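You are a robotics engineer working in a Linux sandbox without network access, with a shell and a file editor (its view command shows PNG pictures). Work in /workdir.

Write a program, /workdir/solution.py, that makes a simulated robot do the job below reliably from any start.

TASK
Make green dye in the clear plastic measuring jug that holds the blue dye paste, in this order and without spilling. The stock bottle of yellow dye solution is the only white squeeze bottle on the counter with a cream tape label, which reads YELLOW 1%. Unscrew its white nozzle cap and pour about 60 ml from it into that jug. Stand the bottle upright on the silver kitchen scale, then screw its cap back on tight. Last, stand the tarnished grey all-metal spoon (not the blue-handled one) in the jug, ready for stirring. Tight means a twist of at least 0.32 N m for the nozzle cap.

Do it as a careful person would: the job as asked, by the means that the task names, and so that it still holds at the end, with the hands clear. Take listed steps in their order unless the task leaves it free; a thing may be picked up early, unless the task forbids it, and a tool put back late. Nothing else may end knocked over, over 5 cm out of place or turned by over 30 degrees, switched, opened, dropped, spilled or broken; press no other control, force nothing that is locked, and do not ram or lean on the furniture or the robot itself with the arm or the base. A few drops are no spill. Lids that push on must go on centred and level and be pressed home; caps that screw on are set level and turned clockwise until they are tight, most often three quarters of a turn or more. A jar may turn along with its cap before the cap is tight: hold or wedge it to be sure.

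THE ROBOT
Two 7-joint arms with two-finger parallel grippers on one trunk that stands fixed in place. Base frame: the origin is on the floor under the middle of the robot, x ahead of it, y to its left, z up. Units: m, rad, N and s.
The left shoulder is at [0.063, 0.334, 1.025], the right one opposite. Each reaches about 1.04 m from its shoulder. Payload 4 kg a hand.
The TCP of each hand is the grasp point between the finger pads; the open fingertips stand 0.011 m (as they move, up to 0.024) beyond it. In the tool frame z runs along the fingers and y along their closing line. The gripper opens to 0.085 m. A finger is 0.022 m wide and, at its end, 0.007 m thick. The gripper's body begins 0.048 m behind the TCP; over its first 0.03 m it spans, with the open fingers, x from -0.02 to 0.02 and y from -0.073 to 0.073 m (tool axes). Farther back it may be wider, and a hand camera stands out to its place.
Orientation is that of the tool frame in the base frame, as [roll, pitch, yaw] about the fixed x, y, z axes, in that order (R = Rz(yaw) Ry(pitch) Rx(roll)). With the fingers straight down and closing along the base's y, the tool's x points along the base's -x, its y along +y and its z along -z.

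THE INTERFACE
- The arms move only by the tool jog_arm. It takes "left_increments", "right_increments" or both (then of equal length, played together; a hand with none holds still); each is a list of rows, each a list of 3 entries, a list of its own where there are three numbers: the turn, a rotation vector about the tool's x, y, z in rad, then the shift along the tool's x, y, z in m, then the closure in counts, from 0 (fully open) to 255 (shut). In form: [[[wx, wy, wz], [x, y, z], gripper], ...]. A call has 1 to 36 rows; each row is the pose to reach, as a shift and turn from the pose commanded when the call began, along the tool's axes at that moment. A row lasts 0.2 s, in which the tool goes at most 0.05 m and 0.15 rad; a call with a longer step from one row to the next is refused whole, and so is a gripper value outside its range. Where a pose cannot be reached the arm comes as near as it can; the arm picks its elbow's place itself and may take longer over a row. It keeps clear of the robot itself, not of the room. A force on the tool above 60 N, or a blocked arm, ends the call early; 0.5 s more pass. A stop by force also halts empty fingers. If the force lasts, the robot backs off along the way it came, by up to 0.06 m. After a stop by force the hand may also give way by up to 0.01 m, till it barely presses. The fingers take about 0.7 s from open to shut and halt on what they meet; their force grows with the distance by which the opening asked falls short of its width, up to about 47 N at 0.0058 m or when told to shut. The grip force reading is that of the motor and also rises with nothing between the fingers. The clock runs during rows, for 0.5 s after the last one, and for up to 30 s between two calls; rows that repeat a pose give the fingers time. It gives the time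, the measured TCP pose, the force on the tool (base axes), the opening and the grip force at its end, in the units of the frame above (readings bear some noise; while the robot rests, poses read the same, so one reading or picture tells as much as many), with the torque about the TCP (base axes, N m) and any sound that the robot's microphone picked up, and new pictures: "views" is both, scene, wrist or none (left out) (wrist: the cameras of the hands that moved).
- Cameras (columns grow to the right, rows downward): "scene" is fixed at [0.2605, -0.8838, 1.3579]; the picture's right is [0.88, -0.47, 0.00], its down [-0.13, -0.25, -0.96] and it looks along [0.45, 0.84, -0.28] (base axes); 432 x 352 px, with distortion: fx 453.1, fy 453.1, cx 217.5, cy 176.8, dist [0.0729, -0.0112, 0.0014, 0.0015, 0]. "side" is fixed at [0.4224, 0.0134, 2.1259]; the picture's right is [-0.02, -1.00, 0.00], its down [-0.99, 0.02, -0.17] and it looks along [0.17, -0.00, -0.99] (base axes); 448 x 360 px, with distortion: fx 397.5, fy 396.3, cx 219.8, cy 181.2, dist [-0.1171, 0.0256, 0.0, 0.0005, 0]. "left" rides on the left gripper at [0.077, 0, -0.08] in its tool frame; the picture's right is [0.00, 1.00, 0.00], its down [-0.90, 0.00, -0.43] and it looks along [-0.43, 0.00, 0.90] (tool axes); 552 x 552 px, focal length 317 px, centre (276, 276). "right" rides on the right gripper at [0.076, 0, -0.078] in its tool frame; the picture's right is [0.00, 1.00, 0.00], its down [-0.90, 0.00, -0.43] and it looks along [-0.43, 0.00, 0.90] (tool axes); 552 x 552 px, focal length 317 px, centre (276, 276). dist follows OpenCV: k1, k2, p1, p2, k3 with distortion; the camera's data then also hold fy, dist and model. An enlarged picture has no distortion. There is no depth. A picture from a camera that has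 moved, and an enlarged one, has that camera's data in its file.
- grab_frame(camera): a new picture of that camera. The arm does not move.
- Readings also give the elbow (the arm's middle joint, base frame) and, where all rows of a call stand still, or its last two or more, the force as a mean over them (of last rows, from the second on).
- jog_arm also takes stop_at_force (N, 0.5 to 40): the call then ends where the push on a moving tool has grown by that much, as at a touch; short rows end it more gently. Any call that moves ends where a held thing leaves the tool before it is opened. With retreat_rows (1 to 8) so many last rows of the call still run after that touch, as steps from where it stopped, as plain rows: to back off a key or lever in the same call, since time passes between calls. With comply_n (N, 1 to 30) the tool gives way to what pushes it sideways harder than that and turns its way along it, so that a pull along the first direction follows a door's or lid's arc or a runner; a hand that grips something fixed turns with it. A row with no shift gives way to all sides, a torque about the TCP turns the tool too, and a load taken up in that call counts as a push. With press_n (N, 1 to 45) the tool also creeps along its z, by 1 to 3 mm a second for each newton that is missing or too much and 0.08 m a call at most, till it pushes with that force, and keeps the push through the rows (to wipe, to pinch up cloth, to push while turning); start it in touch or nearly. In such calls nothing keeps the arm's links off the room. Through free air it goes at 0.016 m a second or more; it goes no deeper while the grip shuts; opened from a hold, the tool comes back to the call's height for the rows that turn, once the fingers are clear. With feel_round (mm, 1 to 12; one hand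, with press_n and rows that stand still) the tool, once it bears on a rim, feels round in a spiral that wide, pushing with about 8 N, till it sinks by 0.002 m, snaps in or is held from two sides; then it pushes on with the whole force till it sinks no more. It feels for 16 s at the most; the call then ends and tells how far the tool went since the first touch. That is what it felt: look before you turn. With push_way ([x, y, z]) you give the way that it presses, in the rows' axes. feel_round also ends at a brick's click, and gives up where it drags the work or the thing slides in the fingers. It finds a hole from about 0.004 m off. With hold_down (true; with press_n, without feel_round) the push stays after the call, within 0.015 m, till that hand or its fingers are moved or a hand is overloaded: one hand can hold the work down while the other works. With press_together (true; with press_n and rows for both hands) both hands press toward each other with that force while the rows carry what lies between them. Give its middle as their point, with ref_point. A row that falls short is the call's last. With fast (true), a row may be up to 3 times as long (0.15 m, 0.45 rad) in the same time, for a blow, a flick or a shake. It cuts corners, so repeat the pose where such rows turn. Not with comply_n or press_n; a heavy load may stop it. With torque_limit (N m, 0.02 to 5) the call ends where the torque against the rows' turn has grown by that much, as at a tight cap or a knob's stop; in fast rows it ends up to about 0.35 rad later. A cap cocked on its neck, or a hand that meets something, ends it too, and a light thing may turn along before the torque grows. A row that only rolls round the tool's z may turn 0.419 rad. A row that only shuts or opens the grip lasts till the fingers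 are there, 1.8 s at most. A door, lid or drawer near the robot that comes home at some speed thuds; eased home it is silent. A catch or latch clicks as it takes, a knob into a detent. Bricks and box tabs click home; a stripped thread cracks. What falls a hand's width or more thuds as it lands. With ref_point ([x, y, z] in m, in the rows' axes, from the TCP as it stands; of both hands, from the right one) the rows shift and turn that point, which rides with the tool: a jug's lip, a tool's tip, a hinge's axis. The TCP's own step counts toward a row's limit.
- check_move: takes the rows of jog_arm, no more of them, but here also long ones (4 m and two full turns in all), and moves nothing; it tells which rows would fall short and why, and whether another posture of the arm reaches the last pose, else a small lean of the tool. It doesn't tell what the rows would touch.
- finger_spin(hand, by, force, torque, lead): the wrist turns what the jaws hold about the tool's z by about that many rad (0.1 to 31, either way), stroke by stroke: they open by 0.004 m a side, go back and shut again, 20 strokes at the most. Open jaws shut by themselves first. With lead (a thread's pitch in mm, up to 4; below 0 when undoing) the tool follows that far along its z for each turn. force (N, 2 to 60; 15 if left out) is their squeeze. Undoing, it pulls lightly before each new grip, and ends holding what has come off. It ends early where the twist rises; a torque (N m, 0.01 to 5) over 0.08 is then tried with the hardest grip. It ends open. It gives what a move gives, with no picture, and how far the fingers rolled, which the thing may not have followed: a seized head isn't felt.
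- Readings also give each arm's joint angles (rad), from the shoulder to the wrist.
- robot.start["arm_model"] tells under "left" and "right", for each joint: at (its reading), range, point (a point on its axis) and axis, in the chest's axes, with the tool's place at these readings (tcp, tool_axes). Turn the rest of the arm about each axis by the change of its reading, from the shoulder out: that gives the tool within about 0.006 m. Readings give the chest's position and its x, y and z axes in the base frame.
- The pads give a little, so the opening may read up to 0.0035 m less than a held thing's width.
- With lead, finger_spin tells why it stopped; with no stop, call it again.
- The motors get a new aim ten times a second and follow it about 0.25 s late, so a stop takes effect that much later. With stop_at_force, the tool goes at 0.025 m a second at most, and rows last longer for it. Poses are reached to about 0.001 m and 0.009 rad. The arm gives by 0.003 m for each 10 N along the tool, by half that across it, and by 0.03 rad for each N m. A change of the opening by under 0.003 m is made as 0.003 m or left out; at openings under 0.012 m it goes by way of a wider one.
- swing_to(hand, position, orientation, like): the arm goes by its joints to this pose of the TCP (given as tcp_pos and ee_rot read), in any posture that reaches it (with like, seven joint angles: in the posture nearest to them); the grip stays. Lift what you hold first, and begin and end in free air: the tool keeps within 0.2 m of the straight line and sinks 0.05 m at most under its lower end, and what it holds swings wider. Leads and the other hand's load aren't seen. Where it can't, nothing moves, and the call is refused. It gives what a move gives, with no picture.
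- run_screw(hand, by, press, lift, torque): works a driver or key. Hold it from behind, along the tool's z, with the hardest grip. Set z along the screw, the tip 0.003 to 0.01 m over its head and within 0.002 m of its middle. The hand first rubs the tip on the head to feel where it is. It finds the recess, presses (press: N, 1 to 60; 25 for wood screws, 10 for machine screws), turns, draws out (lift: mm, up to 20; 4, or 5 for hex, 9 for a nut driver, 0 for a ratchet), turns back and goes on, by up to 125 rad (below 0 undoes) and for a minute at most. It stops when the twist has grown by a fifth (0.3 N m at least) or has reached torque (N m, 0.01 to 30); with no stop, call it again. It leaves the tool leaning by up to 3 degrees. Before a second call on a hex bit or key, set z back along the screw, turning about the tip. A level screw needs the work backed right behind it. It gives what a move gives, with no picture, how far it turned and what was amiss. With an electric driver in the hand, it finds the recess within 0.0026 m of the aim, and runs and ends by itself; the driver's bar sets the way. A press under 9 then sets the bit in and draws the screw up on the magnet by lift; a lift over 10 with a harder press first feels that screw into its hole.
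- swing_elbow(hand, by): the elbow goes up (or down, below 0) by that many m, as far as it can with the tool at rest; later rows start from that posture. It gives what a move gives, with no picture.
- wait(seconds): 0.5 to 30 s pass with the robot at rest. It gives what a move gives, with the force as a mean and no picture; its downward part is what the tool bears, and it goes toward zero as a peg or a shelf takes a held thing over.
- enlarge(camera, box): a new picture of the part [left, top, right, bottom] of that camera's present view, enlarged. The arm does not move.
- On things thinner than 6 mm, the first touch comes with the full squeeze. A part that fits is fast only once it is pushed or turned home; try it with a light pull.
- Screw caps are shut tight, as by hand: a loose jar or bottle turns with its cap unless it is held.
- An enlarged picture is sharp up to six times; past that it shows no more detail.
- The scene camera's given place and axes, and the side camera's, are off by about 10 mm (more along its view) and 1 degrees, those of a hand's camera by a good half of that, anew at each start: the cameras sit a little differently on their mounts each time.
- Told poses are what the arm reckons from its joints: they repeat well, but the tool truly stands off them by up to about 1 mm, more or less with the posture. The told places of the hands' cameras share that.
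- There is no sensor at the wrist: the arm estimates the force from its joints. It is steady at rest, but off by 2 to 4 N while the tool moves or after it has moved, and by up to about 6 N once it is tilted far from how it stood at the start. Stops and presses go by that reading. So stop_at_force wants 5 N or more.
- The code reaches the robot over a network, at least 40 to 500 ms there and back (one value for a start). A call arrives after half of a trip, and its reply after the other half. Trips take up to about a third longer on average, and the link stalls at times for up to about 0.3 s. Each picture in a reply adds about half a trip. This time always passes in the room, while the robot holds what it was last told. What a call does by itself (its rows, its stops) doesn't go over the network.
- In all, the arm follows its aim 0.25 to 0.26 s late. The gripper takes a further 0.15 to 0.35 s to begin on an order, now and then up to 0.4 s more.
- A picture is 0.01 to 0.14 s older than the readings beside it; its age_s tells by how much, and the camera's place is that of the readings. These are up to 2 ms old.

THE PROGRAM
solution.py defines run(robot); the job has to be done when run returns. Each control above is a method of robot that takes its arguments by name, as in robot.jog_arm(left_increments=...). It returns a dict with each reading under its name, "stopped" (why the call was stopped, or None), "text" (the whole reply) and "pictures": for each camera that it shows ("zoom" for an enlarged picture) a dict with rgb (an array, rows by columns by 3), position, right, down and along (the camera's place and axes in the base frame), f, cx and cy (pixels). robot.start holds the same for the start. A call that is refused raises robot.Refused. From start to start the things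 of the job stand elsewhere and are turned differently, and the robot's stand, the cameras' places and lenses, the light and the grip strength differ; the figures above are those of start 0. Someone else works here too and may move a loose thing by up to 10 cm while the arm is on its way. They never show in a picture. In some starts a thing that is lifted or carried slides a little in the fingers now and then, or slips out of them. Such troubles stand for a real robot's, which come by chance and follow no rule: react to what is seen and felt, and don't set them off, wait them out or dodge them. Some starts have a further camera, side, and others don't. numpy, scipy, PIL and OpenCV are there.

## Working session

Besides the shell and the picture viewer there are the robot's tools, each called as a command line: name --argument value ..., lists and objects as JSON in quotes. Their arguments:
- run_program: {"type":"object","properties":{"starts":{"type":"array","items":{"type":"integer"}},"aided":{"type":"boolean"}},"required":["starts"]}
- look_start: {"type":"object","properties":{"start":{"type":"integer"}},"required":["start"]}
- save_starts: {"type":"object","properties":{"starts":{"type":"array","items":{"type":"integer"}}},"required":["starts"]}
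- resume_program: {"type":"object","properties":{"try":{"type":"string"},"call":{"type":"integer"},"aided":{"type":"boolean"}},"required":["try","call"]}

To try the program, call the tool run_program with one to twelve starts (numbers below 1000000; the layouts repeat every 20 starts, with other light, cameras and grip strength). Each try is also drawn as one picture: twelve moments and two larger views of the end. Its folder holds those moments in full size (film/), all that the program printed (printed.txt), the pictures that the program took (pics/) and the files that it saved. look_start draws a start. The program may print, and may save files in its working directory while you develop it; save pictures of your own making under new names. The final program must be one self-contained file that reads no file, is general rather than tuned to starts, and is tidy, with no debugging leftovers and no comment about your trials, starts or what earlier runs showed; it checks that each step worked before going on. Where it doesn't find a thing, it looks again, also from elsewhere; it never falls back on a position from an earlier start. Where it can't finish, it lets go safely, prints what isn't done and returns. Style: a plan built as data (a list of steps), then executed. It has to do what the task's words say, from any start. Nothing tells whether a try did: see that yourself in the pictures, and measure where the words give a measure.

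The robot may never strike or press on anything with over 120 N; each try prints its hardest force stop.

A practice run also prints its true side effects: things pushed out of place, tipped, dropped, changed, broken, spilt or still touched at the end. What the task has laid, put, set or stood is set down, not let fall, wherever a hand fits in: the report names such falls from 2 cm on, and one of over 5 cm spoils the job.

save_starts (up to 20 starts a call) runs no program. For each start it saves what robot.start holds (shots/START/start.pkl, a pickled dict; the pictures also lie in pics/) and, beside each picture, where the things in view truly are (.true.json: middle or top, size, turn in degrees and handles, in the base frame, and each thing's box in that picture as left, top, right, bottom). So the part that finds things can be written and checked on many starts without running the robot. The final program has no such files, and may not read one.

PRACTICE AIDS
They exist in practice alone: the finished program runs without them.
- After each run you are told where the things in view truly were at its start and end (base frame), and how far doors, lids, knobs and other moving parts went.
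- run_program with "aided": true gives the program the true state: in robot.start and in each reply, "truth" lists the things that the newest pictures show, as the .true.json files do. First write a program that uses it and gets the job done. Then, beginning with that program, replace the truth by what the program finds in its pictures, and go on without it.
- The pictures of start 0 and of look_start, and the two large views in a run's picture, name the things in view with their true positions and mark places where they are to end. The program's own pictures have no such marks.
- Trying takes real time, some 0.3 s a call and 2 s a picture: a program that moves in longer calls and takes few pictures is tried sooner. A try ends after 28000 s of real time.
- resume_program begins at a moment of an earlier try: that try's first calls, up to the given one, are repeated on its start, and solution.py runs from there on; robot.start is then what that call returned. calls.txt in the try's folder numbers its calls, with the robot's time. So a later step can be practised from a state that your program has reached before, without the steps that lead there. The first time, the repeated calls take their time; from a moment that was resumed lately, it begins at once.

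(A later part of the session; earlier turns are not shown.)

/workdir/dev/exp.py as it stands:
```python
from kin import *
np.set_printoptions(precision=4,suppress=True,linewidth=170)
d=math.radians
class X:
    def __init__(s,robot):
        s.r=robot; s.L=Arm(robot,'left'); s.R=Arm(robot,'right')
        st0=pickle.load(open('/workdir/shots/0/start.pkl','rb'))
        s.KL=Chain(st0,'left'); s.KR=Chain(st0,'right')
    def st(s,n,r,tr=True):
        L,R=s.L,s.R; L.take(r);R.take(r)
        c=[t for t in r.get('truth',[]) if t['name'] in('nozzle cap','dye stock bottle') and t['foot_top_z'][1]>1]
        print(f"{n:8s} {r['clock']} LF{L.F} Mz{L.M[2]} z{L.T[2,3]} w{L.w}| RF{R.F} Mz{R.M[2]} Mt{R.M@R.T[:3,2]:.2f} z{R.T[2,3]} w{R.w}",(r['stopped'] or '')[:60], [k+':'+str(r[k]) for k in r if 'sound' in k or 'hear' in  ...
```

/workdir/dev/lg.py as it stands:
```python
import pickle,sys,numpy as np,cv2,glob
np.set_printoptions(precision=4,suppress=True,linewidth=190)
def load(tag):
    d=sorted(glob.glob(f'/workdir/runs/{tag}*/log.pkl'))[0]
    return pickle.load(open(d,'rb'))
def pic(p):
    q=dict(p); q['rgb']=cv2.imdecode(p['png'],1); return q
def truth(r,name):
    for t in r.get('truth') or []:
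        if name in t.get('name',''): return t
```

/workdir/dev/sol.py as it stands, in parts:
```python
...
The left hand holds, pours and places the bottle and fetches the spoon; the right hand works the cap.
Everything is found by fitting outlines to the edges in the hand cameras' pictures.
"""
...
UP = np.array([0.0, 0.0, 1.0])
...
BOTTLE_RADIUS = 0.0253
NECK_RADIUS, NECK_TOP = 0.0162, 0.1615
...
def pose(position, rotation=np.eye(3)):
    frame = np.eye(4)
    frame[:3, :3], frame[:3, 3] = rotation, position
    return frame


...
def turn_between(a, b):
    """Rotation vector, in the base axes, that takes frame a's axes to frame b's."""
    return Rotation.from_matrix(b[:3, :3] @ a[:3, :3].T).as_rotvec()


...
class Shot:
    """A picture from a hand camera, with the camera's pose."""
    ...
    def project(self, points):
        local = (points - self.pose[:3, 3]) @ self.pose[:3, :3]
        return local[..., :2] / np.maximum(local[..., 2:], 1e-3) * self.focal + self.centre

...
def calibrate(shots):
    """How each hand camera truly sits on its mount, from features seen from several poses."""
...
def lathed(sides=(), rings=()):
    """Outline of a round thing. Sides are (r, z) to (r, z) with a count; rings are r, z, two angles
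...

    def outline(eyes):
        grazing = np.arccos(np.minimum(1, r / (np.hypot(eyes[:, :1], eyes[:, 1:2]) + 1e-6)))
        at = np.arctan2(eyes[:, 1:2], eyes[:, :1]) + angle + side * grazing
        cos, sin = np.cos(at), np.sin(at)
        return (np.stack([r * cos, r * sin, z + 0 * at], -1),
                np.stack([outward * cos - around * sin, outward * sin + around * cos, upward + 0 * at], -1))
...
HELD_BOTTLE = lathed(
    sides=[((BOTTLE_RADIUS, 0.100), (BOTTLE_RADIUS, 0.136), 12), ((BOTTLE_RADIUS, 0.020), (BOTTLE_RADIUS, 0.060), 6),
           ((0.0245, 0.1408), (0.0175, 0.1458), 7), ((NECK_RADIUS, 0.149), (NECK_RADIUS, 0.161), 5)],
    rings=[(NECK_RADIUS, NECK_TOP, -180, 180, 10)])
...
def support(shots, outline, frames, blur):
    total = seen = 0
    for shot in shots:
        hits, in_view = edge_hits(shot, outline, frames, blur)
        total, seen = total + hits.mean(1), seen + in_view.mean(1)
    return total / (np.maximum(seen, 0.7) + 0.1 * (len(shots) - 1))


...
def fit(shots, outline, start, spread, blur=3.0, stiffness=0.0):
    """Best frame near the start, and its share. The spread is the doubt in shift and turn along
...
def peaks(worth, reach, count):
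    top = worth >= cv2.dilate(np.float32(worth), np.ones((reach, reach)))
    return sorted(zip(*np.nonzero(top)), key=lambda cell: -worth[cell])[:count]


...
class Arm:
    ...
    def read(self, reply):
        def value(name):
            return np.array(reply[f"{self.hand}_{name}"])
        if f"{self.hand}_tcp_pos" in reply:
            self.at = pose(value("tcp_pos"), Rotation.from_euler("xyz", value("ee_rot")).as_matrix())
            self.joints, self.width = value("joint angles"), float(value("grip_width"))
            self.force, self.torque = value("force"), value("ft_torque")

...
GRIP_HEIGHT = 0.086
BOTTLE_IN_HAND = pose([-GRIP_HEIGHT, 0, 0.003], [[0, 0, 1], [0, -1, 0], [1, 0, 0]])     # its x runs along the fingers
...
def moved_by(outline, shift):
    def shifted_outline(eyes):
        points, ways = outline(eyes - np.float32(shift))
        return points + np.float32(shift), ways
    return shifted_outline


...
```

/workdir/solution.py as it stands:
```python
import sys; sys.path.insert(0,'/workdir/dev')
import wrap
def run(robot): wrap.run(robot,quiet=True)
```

```bash
cd /workdir; python3 - <<'E'
import sys; sys.path.insert(0,'/workdir/dev')
from lg import *
L=load('014')['log']
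last={}
for i,(n,k,r) in enumerate(L):
    out=[]
    for nm in ('mixing jug','dye stock bottle','nozzle cap'):
        t=truth(r,nm)
        if t:
            v=(t.get('top') or t.get('centre'),t.get('yaw'),t.get('tilt'))
            if v!=last.get(nm) : out.append((nm[:6],v)); last[nm]=v
    if out and i>57: print(i+1,n,round(r.get('clock',0)),out)
for i in range(72,90): 
    r=L[i][2]
    if 'clock' in r: print(i+1,L[i][0],r.get('left_tcp_pos'),r.get('left_elbow'),r.get('left_force'),r.get('left_joint angles'))
E
```

```text
60 swing_to 162 [('nozzle', ([0.551, -0.461, 1.148], 58.0, 18))]
61 jog_arm 167 [('dye st', ([0.646, 0.071, 1.111], -1.0, 0))]
62 swing_to 169 [('dye st', ([0.647, 0.071, 1.111], -1.0, 0)), ('nozzle', ([0.499, -0.235, 1.136], 85.0, 28))]
64 jog_arm 170 [('nozzle', ([0.5, -0.235, 1.136], 85.0, 28))]
67 jog_arm 178 [('mixing', ([0.65, -0.02, 0.905], -149.0, None)), ('dye st', ([0.646, 0.067, 1.054], -1.0, 63)), ('nozzle', ([0.499, -0.236, 1.136], 85.0, 28))]
68 grab_frame 0 [('nozzle', ([0.499, -0.235, 1.136], 85.0, 28))]
70 jog_arm 179 [('mixing', ([0.65, -0.021, 0.906], -150.0, None)), ('dye st', ([0.646, 0.071, 1.053], -1.0, 63))]
71 jog_arm 187 [('mixing', ([0.674, -0.058, 0.904], -159.0, None)), ('dye st', ([0.646, 0.066, 1.046], 0.0, 85)), ('nozzle', ([0.5, -0.236, 1.136], 85.0, 28))]
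72 jog_arm 193 [('dye st', ([0.646, 0.071, 1.111], -1.0, 0))]
75 swing_to 199 [('nozzle', ([0.551, -0.461, 1.148], 58.0, 18))]
77 jog_arm 204 [('dye st', ([0.738, -0.347, 1.119], -41.0, 0))]
78 grab_frame 0 [('dye st', ([0.738, -0.347, 1.12], -41.0, 0))]
79 grab_frame 0 [('dye st', ([0.738, -0.347, 1.119], -41.0, 0))]
80 jog_arm 208 [('dye st', ([0.737, -0.347, 1.009], -41.0, 1))]
82 jog_arm 209 [('dye st', ([0.737, -0.347, 1.001], -41.0, 1))]
83 jog_arm 211 [('dye st', ([0.737, -0.347, 0.999], -41.0, 1))]
84 jog_arm 212 [('dye st', ([0.737, -0.347, 0.999], -41.0, 0))]
88 jog_arm 218 [('dye st', ([0.736, -0.348, 0.999], -41.0, 0))]
90 swing_to 222 [('nozzle', ([0.707, -0.378, 1.19], 70.0, 1))]
92 jog_arm 224 [('nozzle', ([0.737, -0.35, 1.118], 70.0, 1))]
93 jog_arm 225 [('nozzle', ([0.737, -0.35, 1.103], 70.0, 1))]
95 jog_arm 227 [('nozzle', ([0.733, -0.345, 1.099], 70.0, 1))]
97 jog_arm 228 [('nozzle', ([0.734, -0.345, 1.099], 70.0, 1))]
99 jog_arm 230 [('nozzle', ([0.735, -0.349, 1.101], 70.0, 1))]
100 grab_frame 0 [('nozzle', ([0.735, -0.349, 1.1], 70.0, 1))]
101 jog_arm 232 [('dye st', ([0.736, -0.348, 0.999], -41.0, 1)), ('nozzle', ([0.735, -0.349, 1.091], 70.0, 1))]
103 jog_arm 236 [('dye st', ([0.736, -0.348, 0.999], -42.0, 0)), ('nozzle', ([0.736, -0.348, 1.09], -20.0, 0))]
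104 jog_arm 237 [('nozzle', ([0.736, -0.349, 1.09], -20.0, 0))]
108 jog_arm 244 [('nozzle', ([0.736, -0.348, 1.09], -20.0, 0))]
109 jog_arm 247 [('nozzle', ([0.736, -0.348, 1.089], -110.0, 0))]
110 jog_arm 249 [('nozzle', ([0.736, -0.348, 1.089], -109.0, 0))]
111 jog_arm 252 [('nozzle', ([0.736, -0.348, 1.089], -110.0, 0))]
112 grab_frame 0 [('nozzle', ([0.736, -0.349, 1.089], -110.0, 0))]
113 jog_arm 253 [('nozzle', ([0.736, -0.348, 1.089], -110.0, 0))]
114 jog_arm 255 [('nozzle', ([0.736, -0.348, 1.089], -109.0, 0))]
115 jog_arm 258 [('nozzle', ([0.736, -0.348, 1.088], 161.0, 0))]
121 jog_arm 270 [('nozzle', ([0.736, -0.349, 1.087], 71.0, 0))]
122 jog_arm 271 [('nozzle', ([0.736, -0.348, 1.087], 71.0, 0))]
127 jog_arm 283 [('dye st', ([0.736, -0.348, 0.999], -43.0, 0)), ('nozzle', ([0.736, -0.348, 1.086], -18.0, 0))]
128 jog_arm 284 [('dye st', ([0.736, -0.348, 0.999], -42.0, 0)), ('nozzle', ([0.736, -0.348, 1.086], -17.0, 0))]
73 wait [0.6465, 0.0718, 1.1163] [0.199, 0.1611, 1.3839] [-0.3, -0.4, -0.7] [0.908, 0.543, 0.218, 2.063, -0.831, -1.101, 0.307]
75 swing_to [0.6466, 0.0716, 1.1161] [0.199, 0.1611, 1.3839] [-0.5, -2.0, -1.3] [0.908, 0.543, 0.218, 2.063, -0.829, -1.101, 0.305]
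77 jog_arm [0.7385, -0.3471, 1.1238] [0.3048, 0.0671, 1.2441] [-0.7, -0.4, 0.0] [0.836, 1.023, 0.028, 0.93, -0.337, -0.394, 0.284]
80 jog_arm [0.738, -0.3476, 1.014] [0.333, 0.0561, 1.1892] [0.5, 0.3, -0.9] [0.801, 1.169, -0.054, 0.977, -0.223, -0.579, 0.23]
82 jog_arm [0.738, -0.3476, 1.006] [0.335, 0.054, 1.185] [0.6, 0.5, -1.3] [0.801, 1.182, -0.054, 0.977, -0.218, -0.59, 0.227]
83 jog_arm [0.7379, -0.3477, 1.0042] [0.3349, 0.0539, 1.183] [1.0, 0.2, 2.3] [0.801, 1.187, -0.054, 0.977, -0.216, -0.595, 0.225]
84 jog_arm [0.7381, -0.3476, 1.002] [0.3362, 0.0529, 1.1819] [-0.5, -1.4, 0.1] [0.801, 1.19, -0.054, 0.976, -0.215, -0.599, 0.223]
85 wait [0.7381, -0.3476, 1.0022] [0.3362, 0.0529, 1.1819] [-0.4, -1.4, -0.1] [0.801, 1.189, -0.054, 0.976, -0.215, -0.599, 0.223]
87 jog_arm [0.7369, -0.3481, 1.004] [0.3349, 0.053, 1.1811] [0.2, -0.1, 0.5] [0.803, 1.192, -0.054, 0.977, -0.211, -0.616, 0.222]
88 jog_arm [0.7367, -0.348, 1.0042] [0.3349, 0.053, 1.1811] [0.6, -0.2, 0.7] [0.803, 1.192, -0.054, 0.979, -0.211, -0.618, 0.222]
90 swing_to [0.7366, -0.3481, 1.0042] [0.3349, 0.053, 1.1811] [0.6, -0.5, 0.8] [0.803, 1.192, -0.054, 0.979, -0.211, -0.618, 0.222]
```

```bash
cd /workdir; cat > dev/show.py <<'E'
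import sys; sys.path.insert(0,'/workdir/dev')
from lg import *
# usage: show.py tag out cols size calls...
tag,out,cols,size=sys.argv[1],sys.argv[2],int(sys.argv[3]),int(sys.argv[4])
L=load(tag)['log']; ims=[]
for c in map(int,sys.argv[5:]):
    for cam,p in L[c-1][2]['pictures'].items():
        im=cv2.resize(pic(p)['rgb'][...,::-1].copy(),(size,size),interpolation=cv2.INTER_AREA if size<552 else cv2.INTER_CUBIC)
        cv2.putText(im,f'{c} {cam}',(5,18),0,.6,(0,255,255),2); ims.append(im)
while len(ims)%cols: ims.append(ims[0]*0)
cv2.imwrite(out,np.vstack([np.hstack(ims[i:i+cols]) for i in range(0,len(ims),cols)]))
E
python3 dev/show.py 014 /tmp/a.png 3 500 63 68 69 74 76 78; ls dev; ls runs
```

```text
__pycache__
cal.py
cal2.py
data.py
exp.py
kin.py
lg.py
lib0.py
mont.py
part1.py
part2.py
show.py
sol.py
surv.py
t1.py
t2.py
t3.py
wrap.py
002_start0
003_start0
004_start0
005_start0
006_start0
007_start0
008_start0
009_start0
010_start0
011_start0
012_start0
013_start19
013_start2
013_start4
013_start7
014_start0
```

View /tmp/a.png

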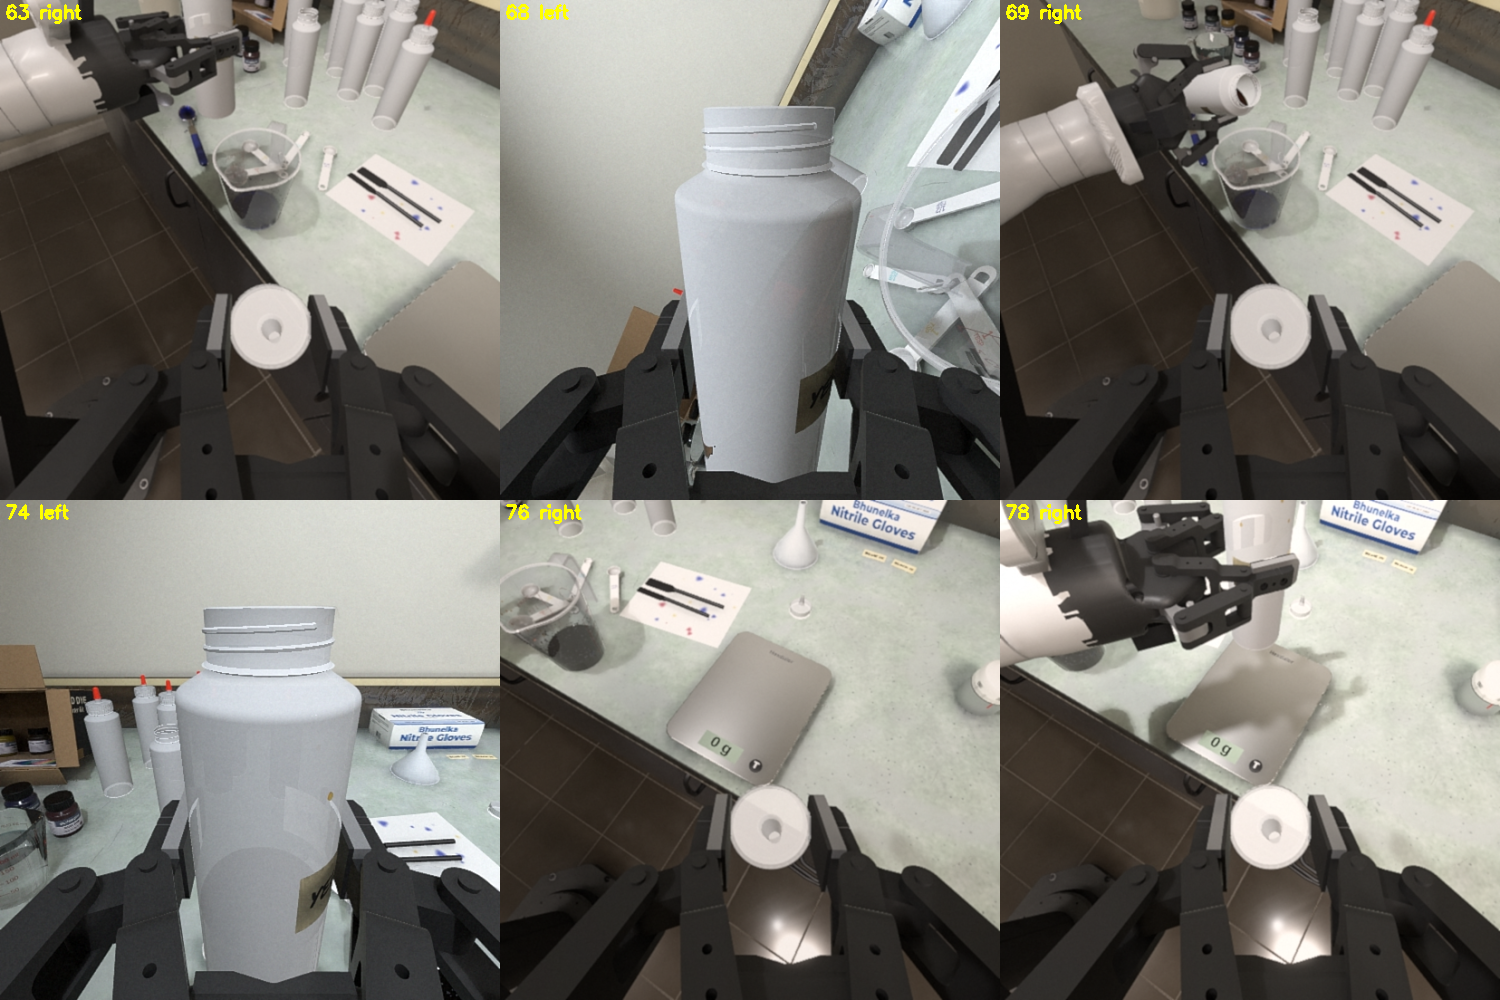

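```bash
cd /workdir; cat runs/005_start0/solution.py | head -60; grep -n -i -B1 -A22 "def pour" dev/exp.py dev/lib0.py | head -80; cat runs/005_start0/printed.txt | tail -40
```

```text
import sys; sys.path.insert(0,'/workdir/dev')
from exp import *
def proj(c,p):
    v=np.asarray(p)-c['position']; z=v@c['along']; return np.array([c['cx']+c['f']*(v@c['right'])/z,c['cy']+c['f']*(v@c['down'])/z])
def run(robot):
    x=X(robot); L,R,KL,KR,st=x.L,x.R,x.KL,x.KR,x.st
    L.grip=R.grip=255
    j=np.array([0.65,-0.02,0.9])
    R.go(pose([0.62,-0.33,1.16],aim(d(30),d(60))))
    A=L.cmd[:3,:3]
    L.go(pose(L.cmd[:3,3]+UP*0.15,A),pose(j+[0,0.115,0.235],aim(0,0)),pose(j+[0,0.115,0.13],aim(0,0)),v=0.025)
    st('carried',L.last); print(L.q)
    a=d(65); B=aim(a,d(15)); u=np.array([math.cos(a),math.sin(a),0])
    camp=j-u*0.24+UP*0.15
    T=pose(camp-B@[0.077,0,-0.08],B)
    st('view',R.go(pose(T[:3,3]+UP*0.08,B),T,views='both')); print(R.q,T[:3,3])
    c=R.last['pictures']['right']; p=proj(c,j+UP*0.05); box=[int(p[0]-100),int(p[1]-120),int(p[0]+100),int(p[1]+80)]
    robot.enlarge(camera='right',box=box)
    lip=np.array([0.0765,0.016,0.003])
    def P(th):
        A=aim(0,0,d(th))
        off=np.interp(th,[0,30,60,72],[0.099,0.06,0.02,0.012]); h=np.interp(th,[0,30,60,72,90],[0.2065,0.19,0.16,0.145,0.135])
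        return pose(j+[0,off,h]-A@lip,A)
    st('tilt',L.play([P(t) for t in range(5,66,5)],views='both')); print(L.q)
    for th in range(68,86,2):
        st(f'th{th}',L.play([P(th-1),P(th)]))
        robot.enlarge(camera='right',box=box)
        st('w',robot.wait(seconds=2),False); print(L.last['left_mean force'],math.degrees(math.acos(L.T[2,0])))
        robot.enlarge(camera='right',box=box)
    print(L.last['truth'])
    st('back',L.play([P(t) for t in range(80,-1,-5)],views='both'))
    robot.grab_frame(camera='right')
carried  98.0 LF[ 0.1 -0.7 -1.3] Mz-0.16 z1.03 w0.0504| RF[1.8 0.4 0.1] Mz0.09 Mt-0.00 z1.1599 w0.0372   ([0.654, 0.095, 1.026], -1.0, 0) ([0.626, -0.325, 1.154], 57.0, 1)
[ 0.627  0.749 -0.091  2.136 -0.702 -1.408  0.209]
view     100.9 LF[-0.5 -2.4 -2.1] Mz0.01 z1.0301 w0.0504| RF[0.6 0.4 0.8] Mz-0.14 Mt0.05 z0.9543 w0.0372   ([0.654, 0.095, 1.026], -1.0, 0)
[-1.042  1.325 -1.302  1.976 -0.389  0.257  1.909] [ 0.5728 -0.1855  0.9549]
tilt     104.9 LF[ 0.3 -0.6 -1.3] Mz-0.21 z1.036 w0.0504| RF[ 1.4 -0.5  0.5] Mz0.36 Mt0.10 z0.9544 w0.0372   ([0.65, 0.076, 1.034], 0.0, 65)
[ 0.876  0.744  0.183  2.101 -0.78  -1.267  1.253]
th68     106.3 LF[-1.1 -0.9 -1.9] Mz-0.2 z1.0366 w0.0504| RF[ 1.5 -0.6  0.5] Mz0.35 Mt0.07 z0.9544 w0.0372   ([0.651, 0.074, 1.035], 0.0, 68)
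w        109.4 LF[-1.7 -1.1 -2.3] Mz-0.24 z1.0363 w0.0504| RF[ 1.4 -0.5  0.5] Mz0.36 Mt0.07 z0.9544 w0.0372  
[-1.51, -1.13, -2.12] 68.2276037850287
th70     110.9 LF[-0.3 -1.3 -2.6] Mz-0.14 z1.037 w0.0504| RF[ 1.3 -0.5  0.5] Mz0.33 Mt0.07 z0.9544 w0.0372   ([0.651, 0.074, 1.035], 0.0, 70)
w        114.0 LF[-0.2 -1.4 -2.7] Mz-0.12 z1.0369 w0.0504| RF[ 1.4 -0.4  0.5] Mz0.34 Mt0.06 z0.9544 w0.0372  
[-0.11, -1.28, -2.59] 70.11836450896044
th72     115.5 LF[-0.9  0.  -1.5] Mz-0.46 z1.0366 w0.0504| RF[1.9 0.  0.4] Mz0.33 Mt0.09 z0.9544 w0.0372   ([0.651, 0.073, 1.035], 0.0, 72)
w        118.6 LF[-1.   0.3 -1.3] Mz-0.5 z1.0368 w0.0504| RF[ 1.9 -0.1  0.3] Mz0.34 Mt0.09 z0.9544 w0.0372  
[-0.81, 0.0, -1.5] 72.06642101240524
th74     120.2 LF[-0.7 -1.9 -2. ] Mz-0.03 z1.038 w0.0504| RF[ 1.8 -0.1  0.5] Mz0.34 Mt0.08 z0.9544 w0.0372   ([0.651, 0.073, 1.037], 0.0, 74)
w        123.2 LF[-0.5 -1.6 -1.9] Mz-0.05 z1.038 w0.0504| RF[1.9 0.  0.4] Mz0.35 Mt0.07 z0.9543 w0.0372  
[-0.56, -1.73, -2.08] 74.12906907487618
th76     124.7 LF[ 0.3 -0.7 -2.6] Mz-0.14 z1.0398 w0.0504| RF[ 1.9 -0.1  0.4] Mz0.37 Mt0.07 z0.9544 w0.0372   ([0.651, 0.073, 1.038], 0.0, 76)
w        127.7 LF[ 0.3 -0.7 -2.3] Mz-0.13 z1.0396 w0.0504| RF[ 1.8 -0.1  0.3] Mz0.34 Mt0.08 z0.9544 w0.0372  
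[0.26, -0.6, -2.43] 75.90523823978175
th78     129.4 LF[ 0.8 -0.5 -2.3] Mz-0.11 z1.0411 w0.0504| RF[1.7 0.5 0.6] Mz0.26 Mt0.04 z0.9543 w0.0372   ([0.65, 0.074, 1.04], 0.0, 78)
w        132.5 LF[ 0.5 -0.4 -2.1] Mz-0.13 z1.0413 w0.0504| RF[1.6 0.5 0.6] Mz0.26 Mt0.06 z0.9543 w0.0372  
[0.59, -0.55, -2.16] 77.79599896371346
th80     134.0 LF[-0.3 -2.  -0.7] Mz-0.02 z1.0435 w0.0504| RF[1.7 0.4 0.6] Mz0.27 Mt0.04 z0.9544 w0.0372   ([0.65, 0.073, 1.042], 0.0, 80)
w        137.1 LF[-0.1 -2.1 -0.7] Mz-0.02 z1.0435 w0.0504| RF[1.7 0.6 0.6] Mz0.26 Mt0.04 z0.9544 w0.0372  
[-0.06, -2.09, -0.67] 79.80135124667135
th82     138.8 LF[-0.8 -0.6 -1.9] Mz-0.23 z1.0446 w0.0504| RF[1.7 0.5 0.5] Mz0.27 Mt0.04 z0.9544 w0.0372   ([0.65, 0.073, 1.044], 0.0, 82)
w        141.9 LF[-1.  -0.6 -1.9] Mz-0.24 z1.0446 w0.0504| RF[1.7 0.5 0.6] Mz0.26 Mt0.06 z0.9544 w0.0372  
[-0.89, -0.62, -1.92] 81.9212950886554
th84     143.3 LF[-0.4 -1.8 -2.4] Mz-0.11 z1.0463 w0.0504| RF[1.6 0.5 0.5] Mz0.26 Mt0.05 z0.9544 w0.0372   ([0.65, 0.073, 1.045], 0.0, 84)
w        146.4 LF[-0.5 -1.6 -2.6] Mz-0.14 z1.0463 w0.0504| RF[1.6 0.5 0.6] Mz0.22 Mt0.06 z0.9544 w0.0372  
[-0.52, -1.59, -2.51] 84.09853471015252
[{'name': 'dye stock bottle', 'centre': [0.651, 0.073, 1.045], 'size': [0.051, 0.051, 0.162], 'yaw': 0.0, 'tilt': 84, 'foot_top_z': [1.011, 1.08]}, {'name': 'plastic measuring jug', 'centre': [0.665, -0.011, 0.956], 'size': [0.146, 0.111, 0.112], 'yaw': -149.0, 'tilt': 0, 'foot_top_z': [0.9, 1.012]}, {'name': 'kitchen scale pan', 'top': [0.748, -0.35, 0.918], 'size': [0.146, 0.14], 'yaw': -90.0}, {'name': 'tarnished spoon', 'centre': [0.665, 0.417, 0.904], 'size': [0.188, 0.039, 0.009], 'yaw': -87.0, 'tilt': 0, 'foot_top_z': [0.9, 0.909]}, {'name': 'mixing jug', 'top': [0.65, -0.02, 0.904], 'size': [0.056, 0.056],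 'yaw': -149.0}, {'name': 'nozzle cap', 'centre': [0.577, -0.177, 0.955], 'size': [0.038, 0.038, 0.034], 'yaw': 100.0, 'tilt': 45, 'foot_top_z': [0.925, 0.986]}, {'name': 'ringed tablespoon measure', 'centre': [0.698, 0.044, 0.905], 'size': [0.118, 0.041, 0.016], 'yaw': 166.0, 'tilt': 6, 'foot_top_z': [0.89, 0.92]}, {'name': 'teaspoon measure', 'centre': [0.732, 0.065, 0.902], 'size': [0.114, 0.032, 0.011], 'yaw': 97.0, 'tilt': 6, 'foot_top_z': [0.891, 0.914]}, {'name': 'spoon ring', 'centre': [0.753, 0.042, 0.912], 'moves': 'turns', 'axis': [-0.5, 0.87, 0.02], 'pivot': [0.747, 0.032, 0.908], 'now': -0.0, 'shut_open': [-40.0, 40.0]}, {'name': 'blue-handled spoon', 'centre': [0.662, 0.205, 0.906], 'size': [0.19, 0.036, 0.011], 'yaw': 73.0, 'tilt': 0, 'foot_top_z': [0.9, 0.911]}, {'name': 'eighth-teaspoon measure', 'centre': [0.803, 0.06, 0.903], 'moves': 'turns', 'axis': [0.01, -0.02, 1.0], 'pivot': [0.762, 0.041, 0.903], 'now': -0.0, 'shut_open': [-70.0, 70.0]}, {'name': 'kitchen scale', 'centre': [0.73, -0.35, 0.909], 'size': [0.17, 0.22, 0.018], 'yaw': -90.0, 'tilt': 0, 'foot_top_z': [0.9, 0.918]}, {'name': 'kitchen scale tare button', 'centre': [0.644, -0.405, 0.919], 'handles': [[0.644, -0.405, 0.921]], 'moves': 'slides', 'axis': [0.0, 0.0, -1.0], 'now': -0.0, 'shut_open': [0.0, 0.002]}, {'name': 'half-teaspoon measure', 'centre': [0.811, -0.013, 0.902], 'size': [0.111, 0.025, 0.009], 'yaw': 40.0, 'tilt': 4, 'foot_top_z': [0.894, 0.91]}, {'name': 'narrow powder spatula', 'centre': [0.841, -0.12, 0.904], 'size': [0.15, 0.014, 0.007], 'yaw': -87.0, 'tilt': 0, 'foot_top_z': [0.9, 0.908]}, {'name': 'squeeze bottle', 'centre': [0.901, 0.181, 0.981], 'size': [0.051, 0.051, 0.162], 'yaw': -70.0, 'tilt': 0, 'foot_top_z': [0.9, 1.061]}]
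back     150.9 LF[-0.3 -2.3 -2.4] Mz-0.16 z1.0309 w0.0504| RF[ 1.7 -0.2  1.2] Mz0.08 Mt0.00 z0.9544 w0.0372   ([0.651, 0.094, 1.027], -1.0, 0)
```

```bash
cd /workdir; python3 dev/show.py 014 /tmp/a.png 3 552 29 32 91 94 106 130
```

```text
(no output)
```

View /tmp/a.png

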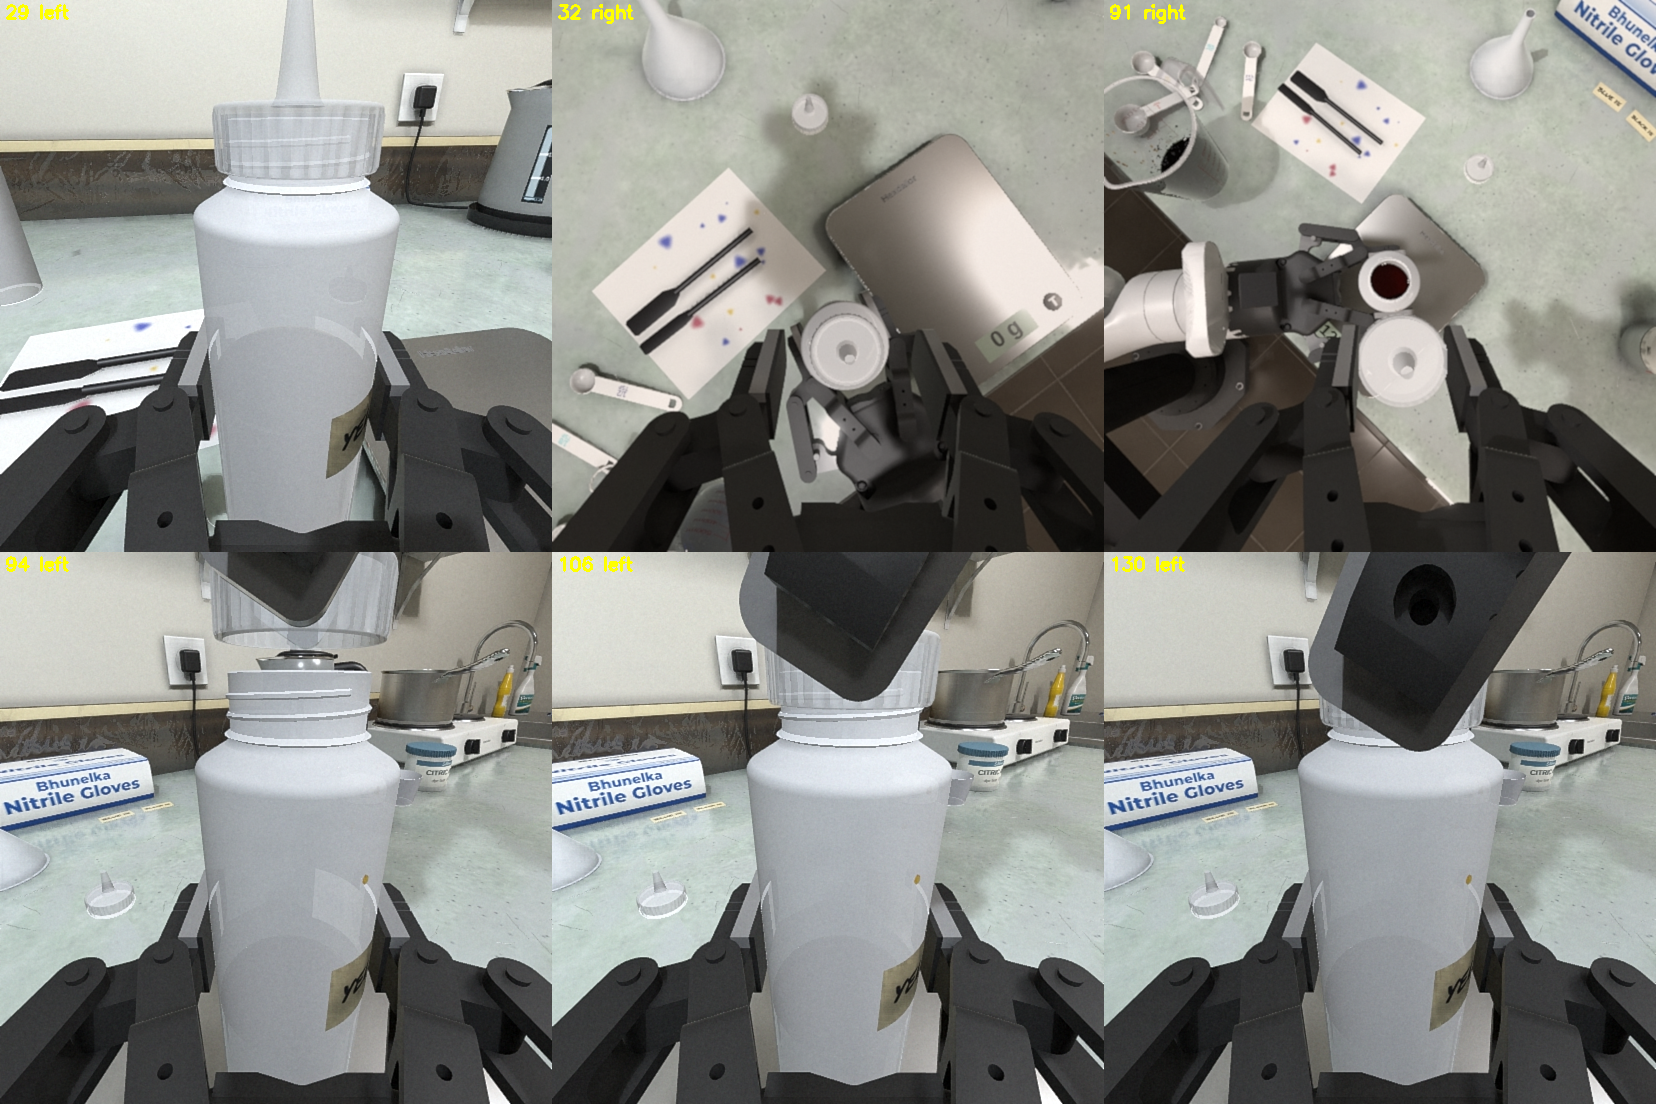

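```bash
cd /workdir; cat >> dev/lg.py <<'E'

def shots_of(tag, sol):
    """all shots by call number, calibrated mounts; cached"""
    import os
    D=load(tag); L=D['log']; cache=f'/tmp/mounts_{tag}.pkl'
    grabs=[(i+1,k['camera'],pic(r['pictures'][k['camera']])) for i,(n,k,r) in enumerate(L) if n=='grab_frame']
    if os.path.exists(cache): mounts=pickle.load(open(cache,'rb'))
    else:
        n=int([l for l in D['lines'] if 'views' in l][0].split()[2])
        mounts,_=sol.calibrate([sol.Shot(p,h,np.eye(4)) for c,h,p in grabs[:n]]); pickle.dump(mounts,open(cache,'wb'))
    return L,mounts,{c:(h,p) for c,h,p in grabs}
def tool(L,call,hand,sol):
    for n,k,r in L[:call][::-1]:
        if f'{hand}_tcp_pos' in r: return sol.pose(r[f'{hand}_tcp_pos'],sol.Rotation.from_euler('xyz',r[f'{hand}_ee_rot']).as_matrix())
def overlay(shot,items,box=None,zoom=3,gain=None):
    box=box or (0,0,552,552)
    im=shot.rgb[box[1]:box[3],box[0]:box[2],::-1]
    if gain: im=(im-gain[0])*255/(gain[1]-gain[0])
    im=cv2.resize(np.uint8(np.clip(im,0,255)),None,fx=zoom,fy=zoom,interpolation=cv2.INTER_CUBIC)
    for (outline,frame),col in zip(items,[(0,0,255),(0,200,0),(255,0,0)]):
        eye=(np.linalg.inv(frame)@shot.pose)[None,:3,3]
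        P,_=outline(np.float32(eye)); uv=shot.project(P[0]@frame[:3,:3].T+frame[:3,3])
        for u in (uv-box[:2]+0.5)*zoom-0.5: cv2.circle(im,(int(round(u[0]*4)),int(round(u[1]*4))),6,col,-1,cv2.LINE_AA,2)
    return im
E
cat > /tmp/o.py <<'E'
import sys; sys.path.insert(0,'/workdir/dev')
from lg import *
import sol
from sol import *
L,M,G=shots_of('014',sol)
ims=[]
for c in (66,74,94,86):
    h,p=G[c]; s=Shot(p,h,M[h],False); T=tool(L,c,'left',sol)
    grip=pose(UP*GRIP_HEIGHT)
    f,part=fit([s],moved_by(HELD_BOTTLE,-GRIP_HEIGHT*UP),T@BOTTLE_IN_HAND@grip,[0.0015,0.001,0.002,0.008,0.02,0],4.0,0.003)
    ch=np.linalg.inv(T@BOTTLE_IN_HAND@grip)@f; print(c,ch[:3,3]*1000,part)
    ims.append(overlay(s,[(HELD_BOTTLE,f@np.linalg.inv(grip))],(180,95,420,275),3))
cv2.imwrite('/tmp/a.png',np.vstack([np.hstack(ims[:2]),np.hstack(ims[2:])]))
E
python3 /tmp/o.py
```

```text
66 [-0.3877 -1.7019 -0.9594] 0.6571428571428571
74 [-0.5152 -1.5787 -0.6789] 0.6428571428571429
94 [ 0.4713 -0.9883  0.745 ] 0.6714285714285714
86 [-1.1099 -1.6021  2.2111] 0.6857142857142857
```

View /tmp/a.png

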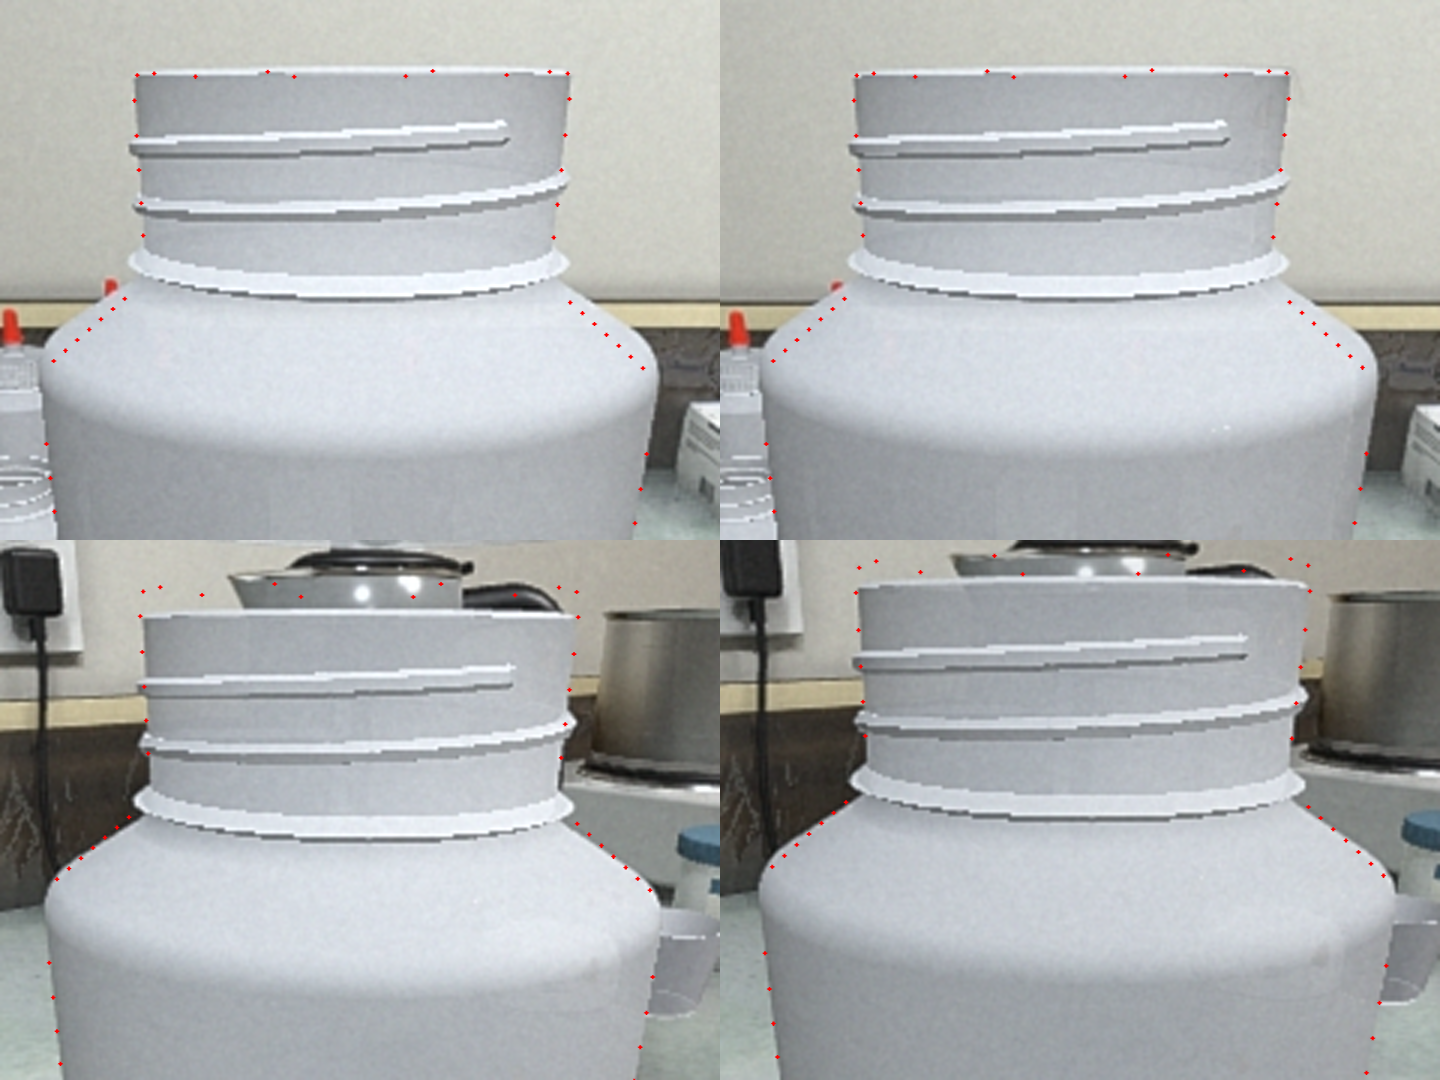

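```bash
cd /workdir; python3 - <<'E'
s=open('dev/part1.py').read()
old=s[s.index("    def outline(eyes):\n        grazing"):s.index("        at = np.arctan2(eyes")]
new='''    flare = outward / (upward + around)

    def outline(eyes):
        reach = np.hypot(eyes[:, :1], eyes[:, 1:2]) + 1e-6
        grazing = np.arccos(np.clip((r + flare * (eyes[:, 2:] - z)) / reach, -1, 1))
'''
s=s.replace("\n\n"+old,"\n"+new)
open('dev/part1.py','w').write(s)
E
sed -n '/^def lathed/,/return outline/p' dev/part1.py; cat dev/part1.py dev/part2.py > dev/sol.py
cat > /tmp/o.py <<'E'
import sys; sys.path.insert(0,'/workdir/dev')
from lg import *
import sol
from sol import *
L,M,G=shots_of('014',sol)
BASE=lathed(sides=[((BOTTLE_RADIUS, 0.100), (BOTTLE_RADIUS, 0.136), 12), ((BOTTLE_RADIUS, 0.020), (BOTTLE_RADIUS, 0.060), 6), ((NECK_RADIUS, 0.149), (NECK_RADIUS, 0.161), 5)],
    rings=[(NECK_RADIUS, NECK_TOP, -80, 80, 16)])
for c in (66,74,94,86):
    h,p=G[c]; s=Shot(p,h,M[h],False); T=tool(L,c,'left',sol)
    grip=pose(UP*GRIP_HEIGHT)
    f,part=fit([s],moved_by(BASE,-GRIP_HEIGHT*UP),T@BOTTLE_IN_HAND@grip,[0.0015,0.001,0.0012,0.008,0.02,0],3.0,0.003)
    ch=np.linalg.inv(T@BOTTLE_IN_HAND@grip)@f; print(c,ch[:3,3]*1000,np.degrees(turn_between(np.eye(4),ch)),part)
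    f=(f@np.linalg.inv(grip))[None]
    def best(mk,A,B,n=3):
        W=np.array([[support([s],mk(a,b),f,0.5)[0] for b in B] for a in A])
        return [(round(A[i]*1000,1),round(B[j]*1000,1),round(float(W[i,j]),2)) for i,j in peaks(W,5,n)]
    print(' ring',best(lambda r,z:lathed(rings=[(r,z,-75,75,20)]),np.arange(.015,.020,.0002),np.arange(.144,.152,.0001)))
    print(' shoulder z at r=.024,.018',best(lambda a,b:lathed(sides=[((0.024,a),(0.018,b),8)]),np.arange(.139,.144,.0001),np.arange(.1442,.149,.0001),1))
    print(' neck r',best(lambda a,b:lathed(sides=[((a,0.15),(b,0.161),8)]),np.arange(.015,.018,.0001),np.arange(.015,.018,.0001),1))
    print(' body r',best(lambda a,b:lathed(sides=[((a,0.1),(b,0.136),12)]),np.arange(.024,.027,.0001),np.arange(.024,.027,.0001),1))
E
python3 /tmp/o.py | sed 's/np.float64//g'
```

```text
def lathed(sides=(), rings=()):
    """Outline of a round thing. Sides are (r, z) to (r, z) with a count; rings are r, z, two angles
    from the line to the eye, and a count. The outline maps eyes to edge points and directions."""
    rows = [[r0 + (r1 - r0) * t, z0 + (z1 - z0) * t, 0, side, r1 - r0, z1 - z0, 0]
            for (r0, z0), (r1, z1), count in sides for t in (np.arange(count) + 0.5) / count for side in (-1, 1)]
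    rows += [[r, z, radians(first + (last - first) * t), 0, 0, 0, 1]
             for r, z, first, last, count in rings for t in (np.arange(count) + 0.5) / count]
    r, z, angle, side, outward, upward, around = np.float32(rows).T
    flare = outward / (upward + around)

    def outline(eyes):
        reach = np.hypot(eyes[:, :1], eyes[:, 1:2]) + 1e-6
        grazing = np.arccos(np.clip((r + flare * (eyes[:, 2:] - z)) / reach, -1, 1))
        at = np.arctan2(eyes[:, 1:2], eyes[:, :1]) + angle + side * grazing
        cos, sin = np.cos(at), np.sin(at)
        return (np.stack([r * cos, r * sin, z + 0 * at], -1),
                np.stack([outward * cos - around * sin, outward * sin + around * cos, upward + 0 * at], -1))
    return outline
66 [-0.5705 -1.704  -1.1373] [ 0.3462 -0.2401 -0.    ] 0.7903225806451613
 ring [((17.8), (148.6), 2.47), ((16.2), (149.6), 2.31), ((16.2), (148.2), 2.13)]
 shoulder z at r=.024,.018 [((143.7), (144.8), 1.7)]
 neck r [((16.2), (16.2), 1.39)]
 body r [((25.3), (25.3), 2.03)]
74 [-0.6522 -1.5744 -0.8886] [ 0.2142 -0.1136 -0.    ] 0.8064516129032258
 ring [((17.8), (148.6), 2.52), ((16.2), (149.6), 2.32), ((16.2), (148.2), 2.18)]
 shoulder z at r=.024,.018 [((143.9), (145.0), 1.67)]
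 neck r [((16.2), (16.2), 1.36)]
 body r [((25.3), (25.3), 2.03)]
94 [ 0.3219 -0.9993 -0.7411] [ 0.5826 -0.4462 -0.    ] 0.7741935483870968
 ring [((17.6), (148.3), 2.32), ((16.2), (147.9), 1.97), ((15.8), (149.2), 1.82)]
 shoulder z at r=.024,.018 [((142.2), (145.8), 3.06)]
 neck r [((16.2), (16.1), 1.18)]
 body r [((25.4), (25.3), 2.19)]
86 [-1.7611 -1.7344  0.9207] [ 0.2843 -0.4894 -0.    ] 0.7419354838709677
 ring [((17.6), (148.2), 2.45), ((15.4), (147.7), 1.96), ((15.6), (149.1), 1.92)]
 shoulder z at r=.024,.018 [((142.4), (145.9), 2.77)]
 neck r [((16.2), (16.1), 1.17)]
 body r [((25.4), (25.3), 2.28)]
```

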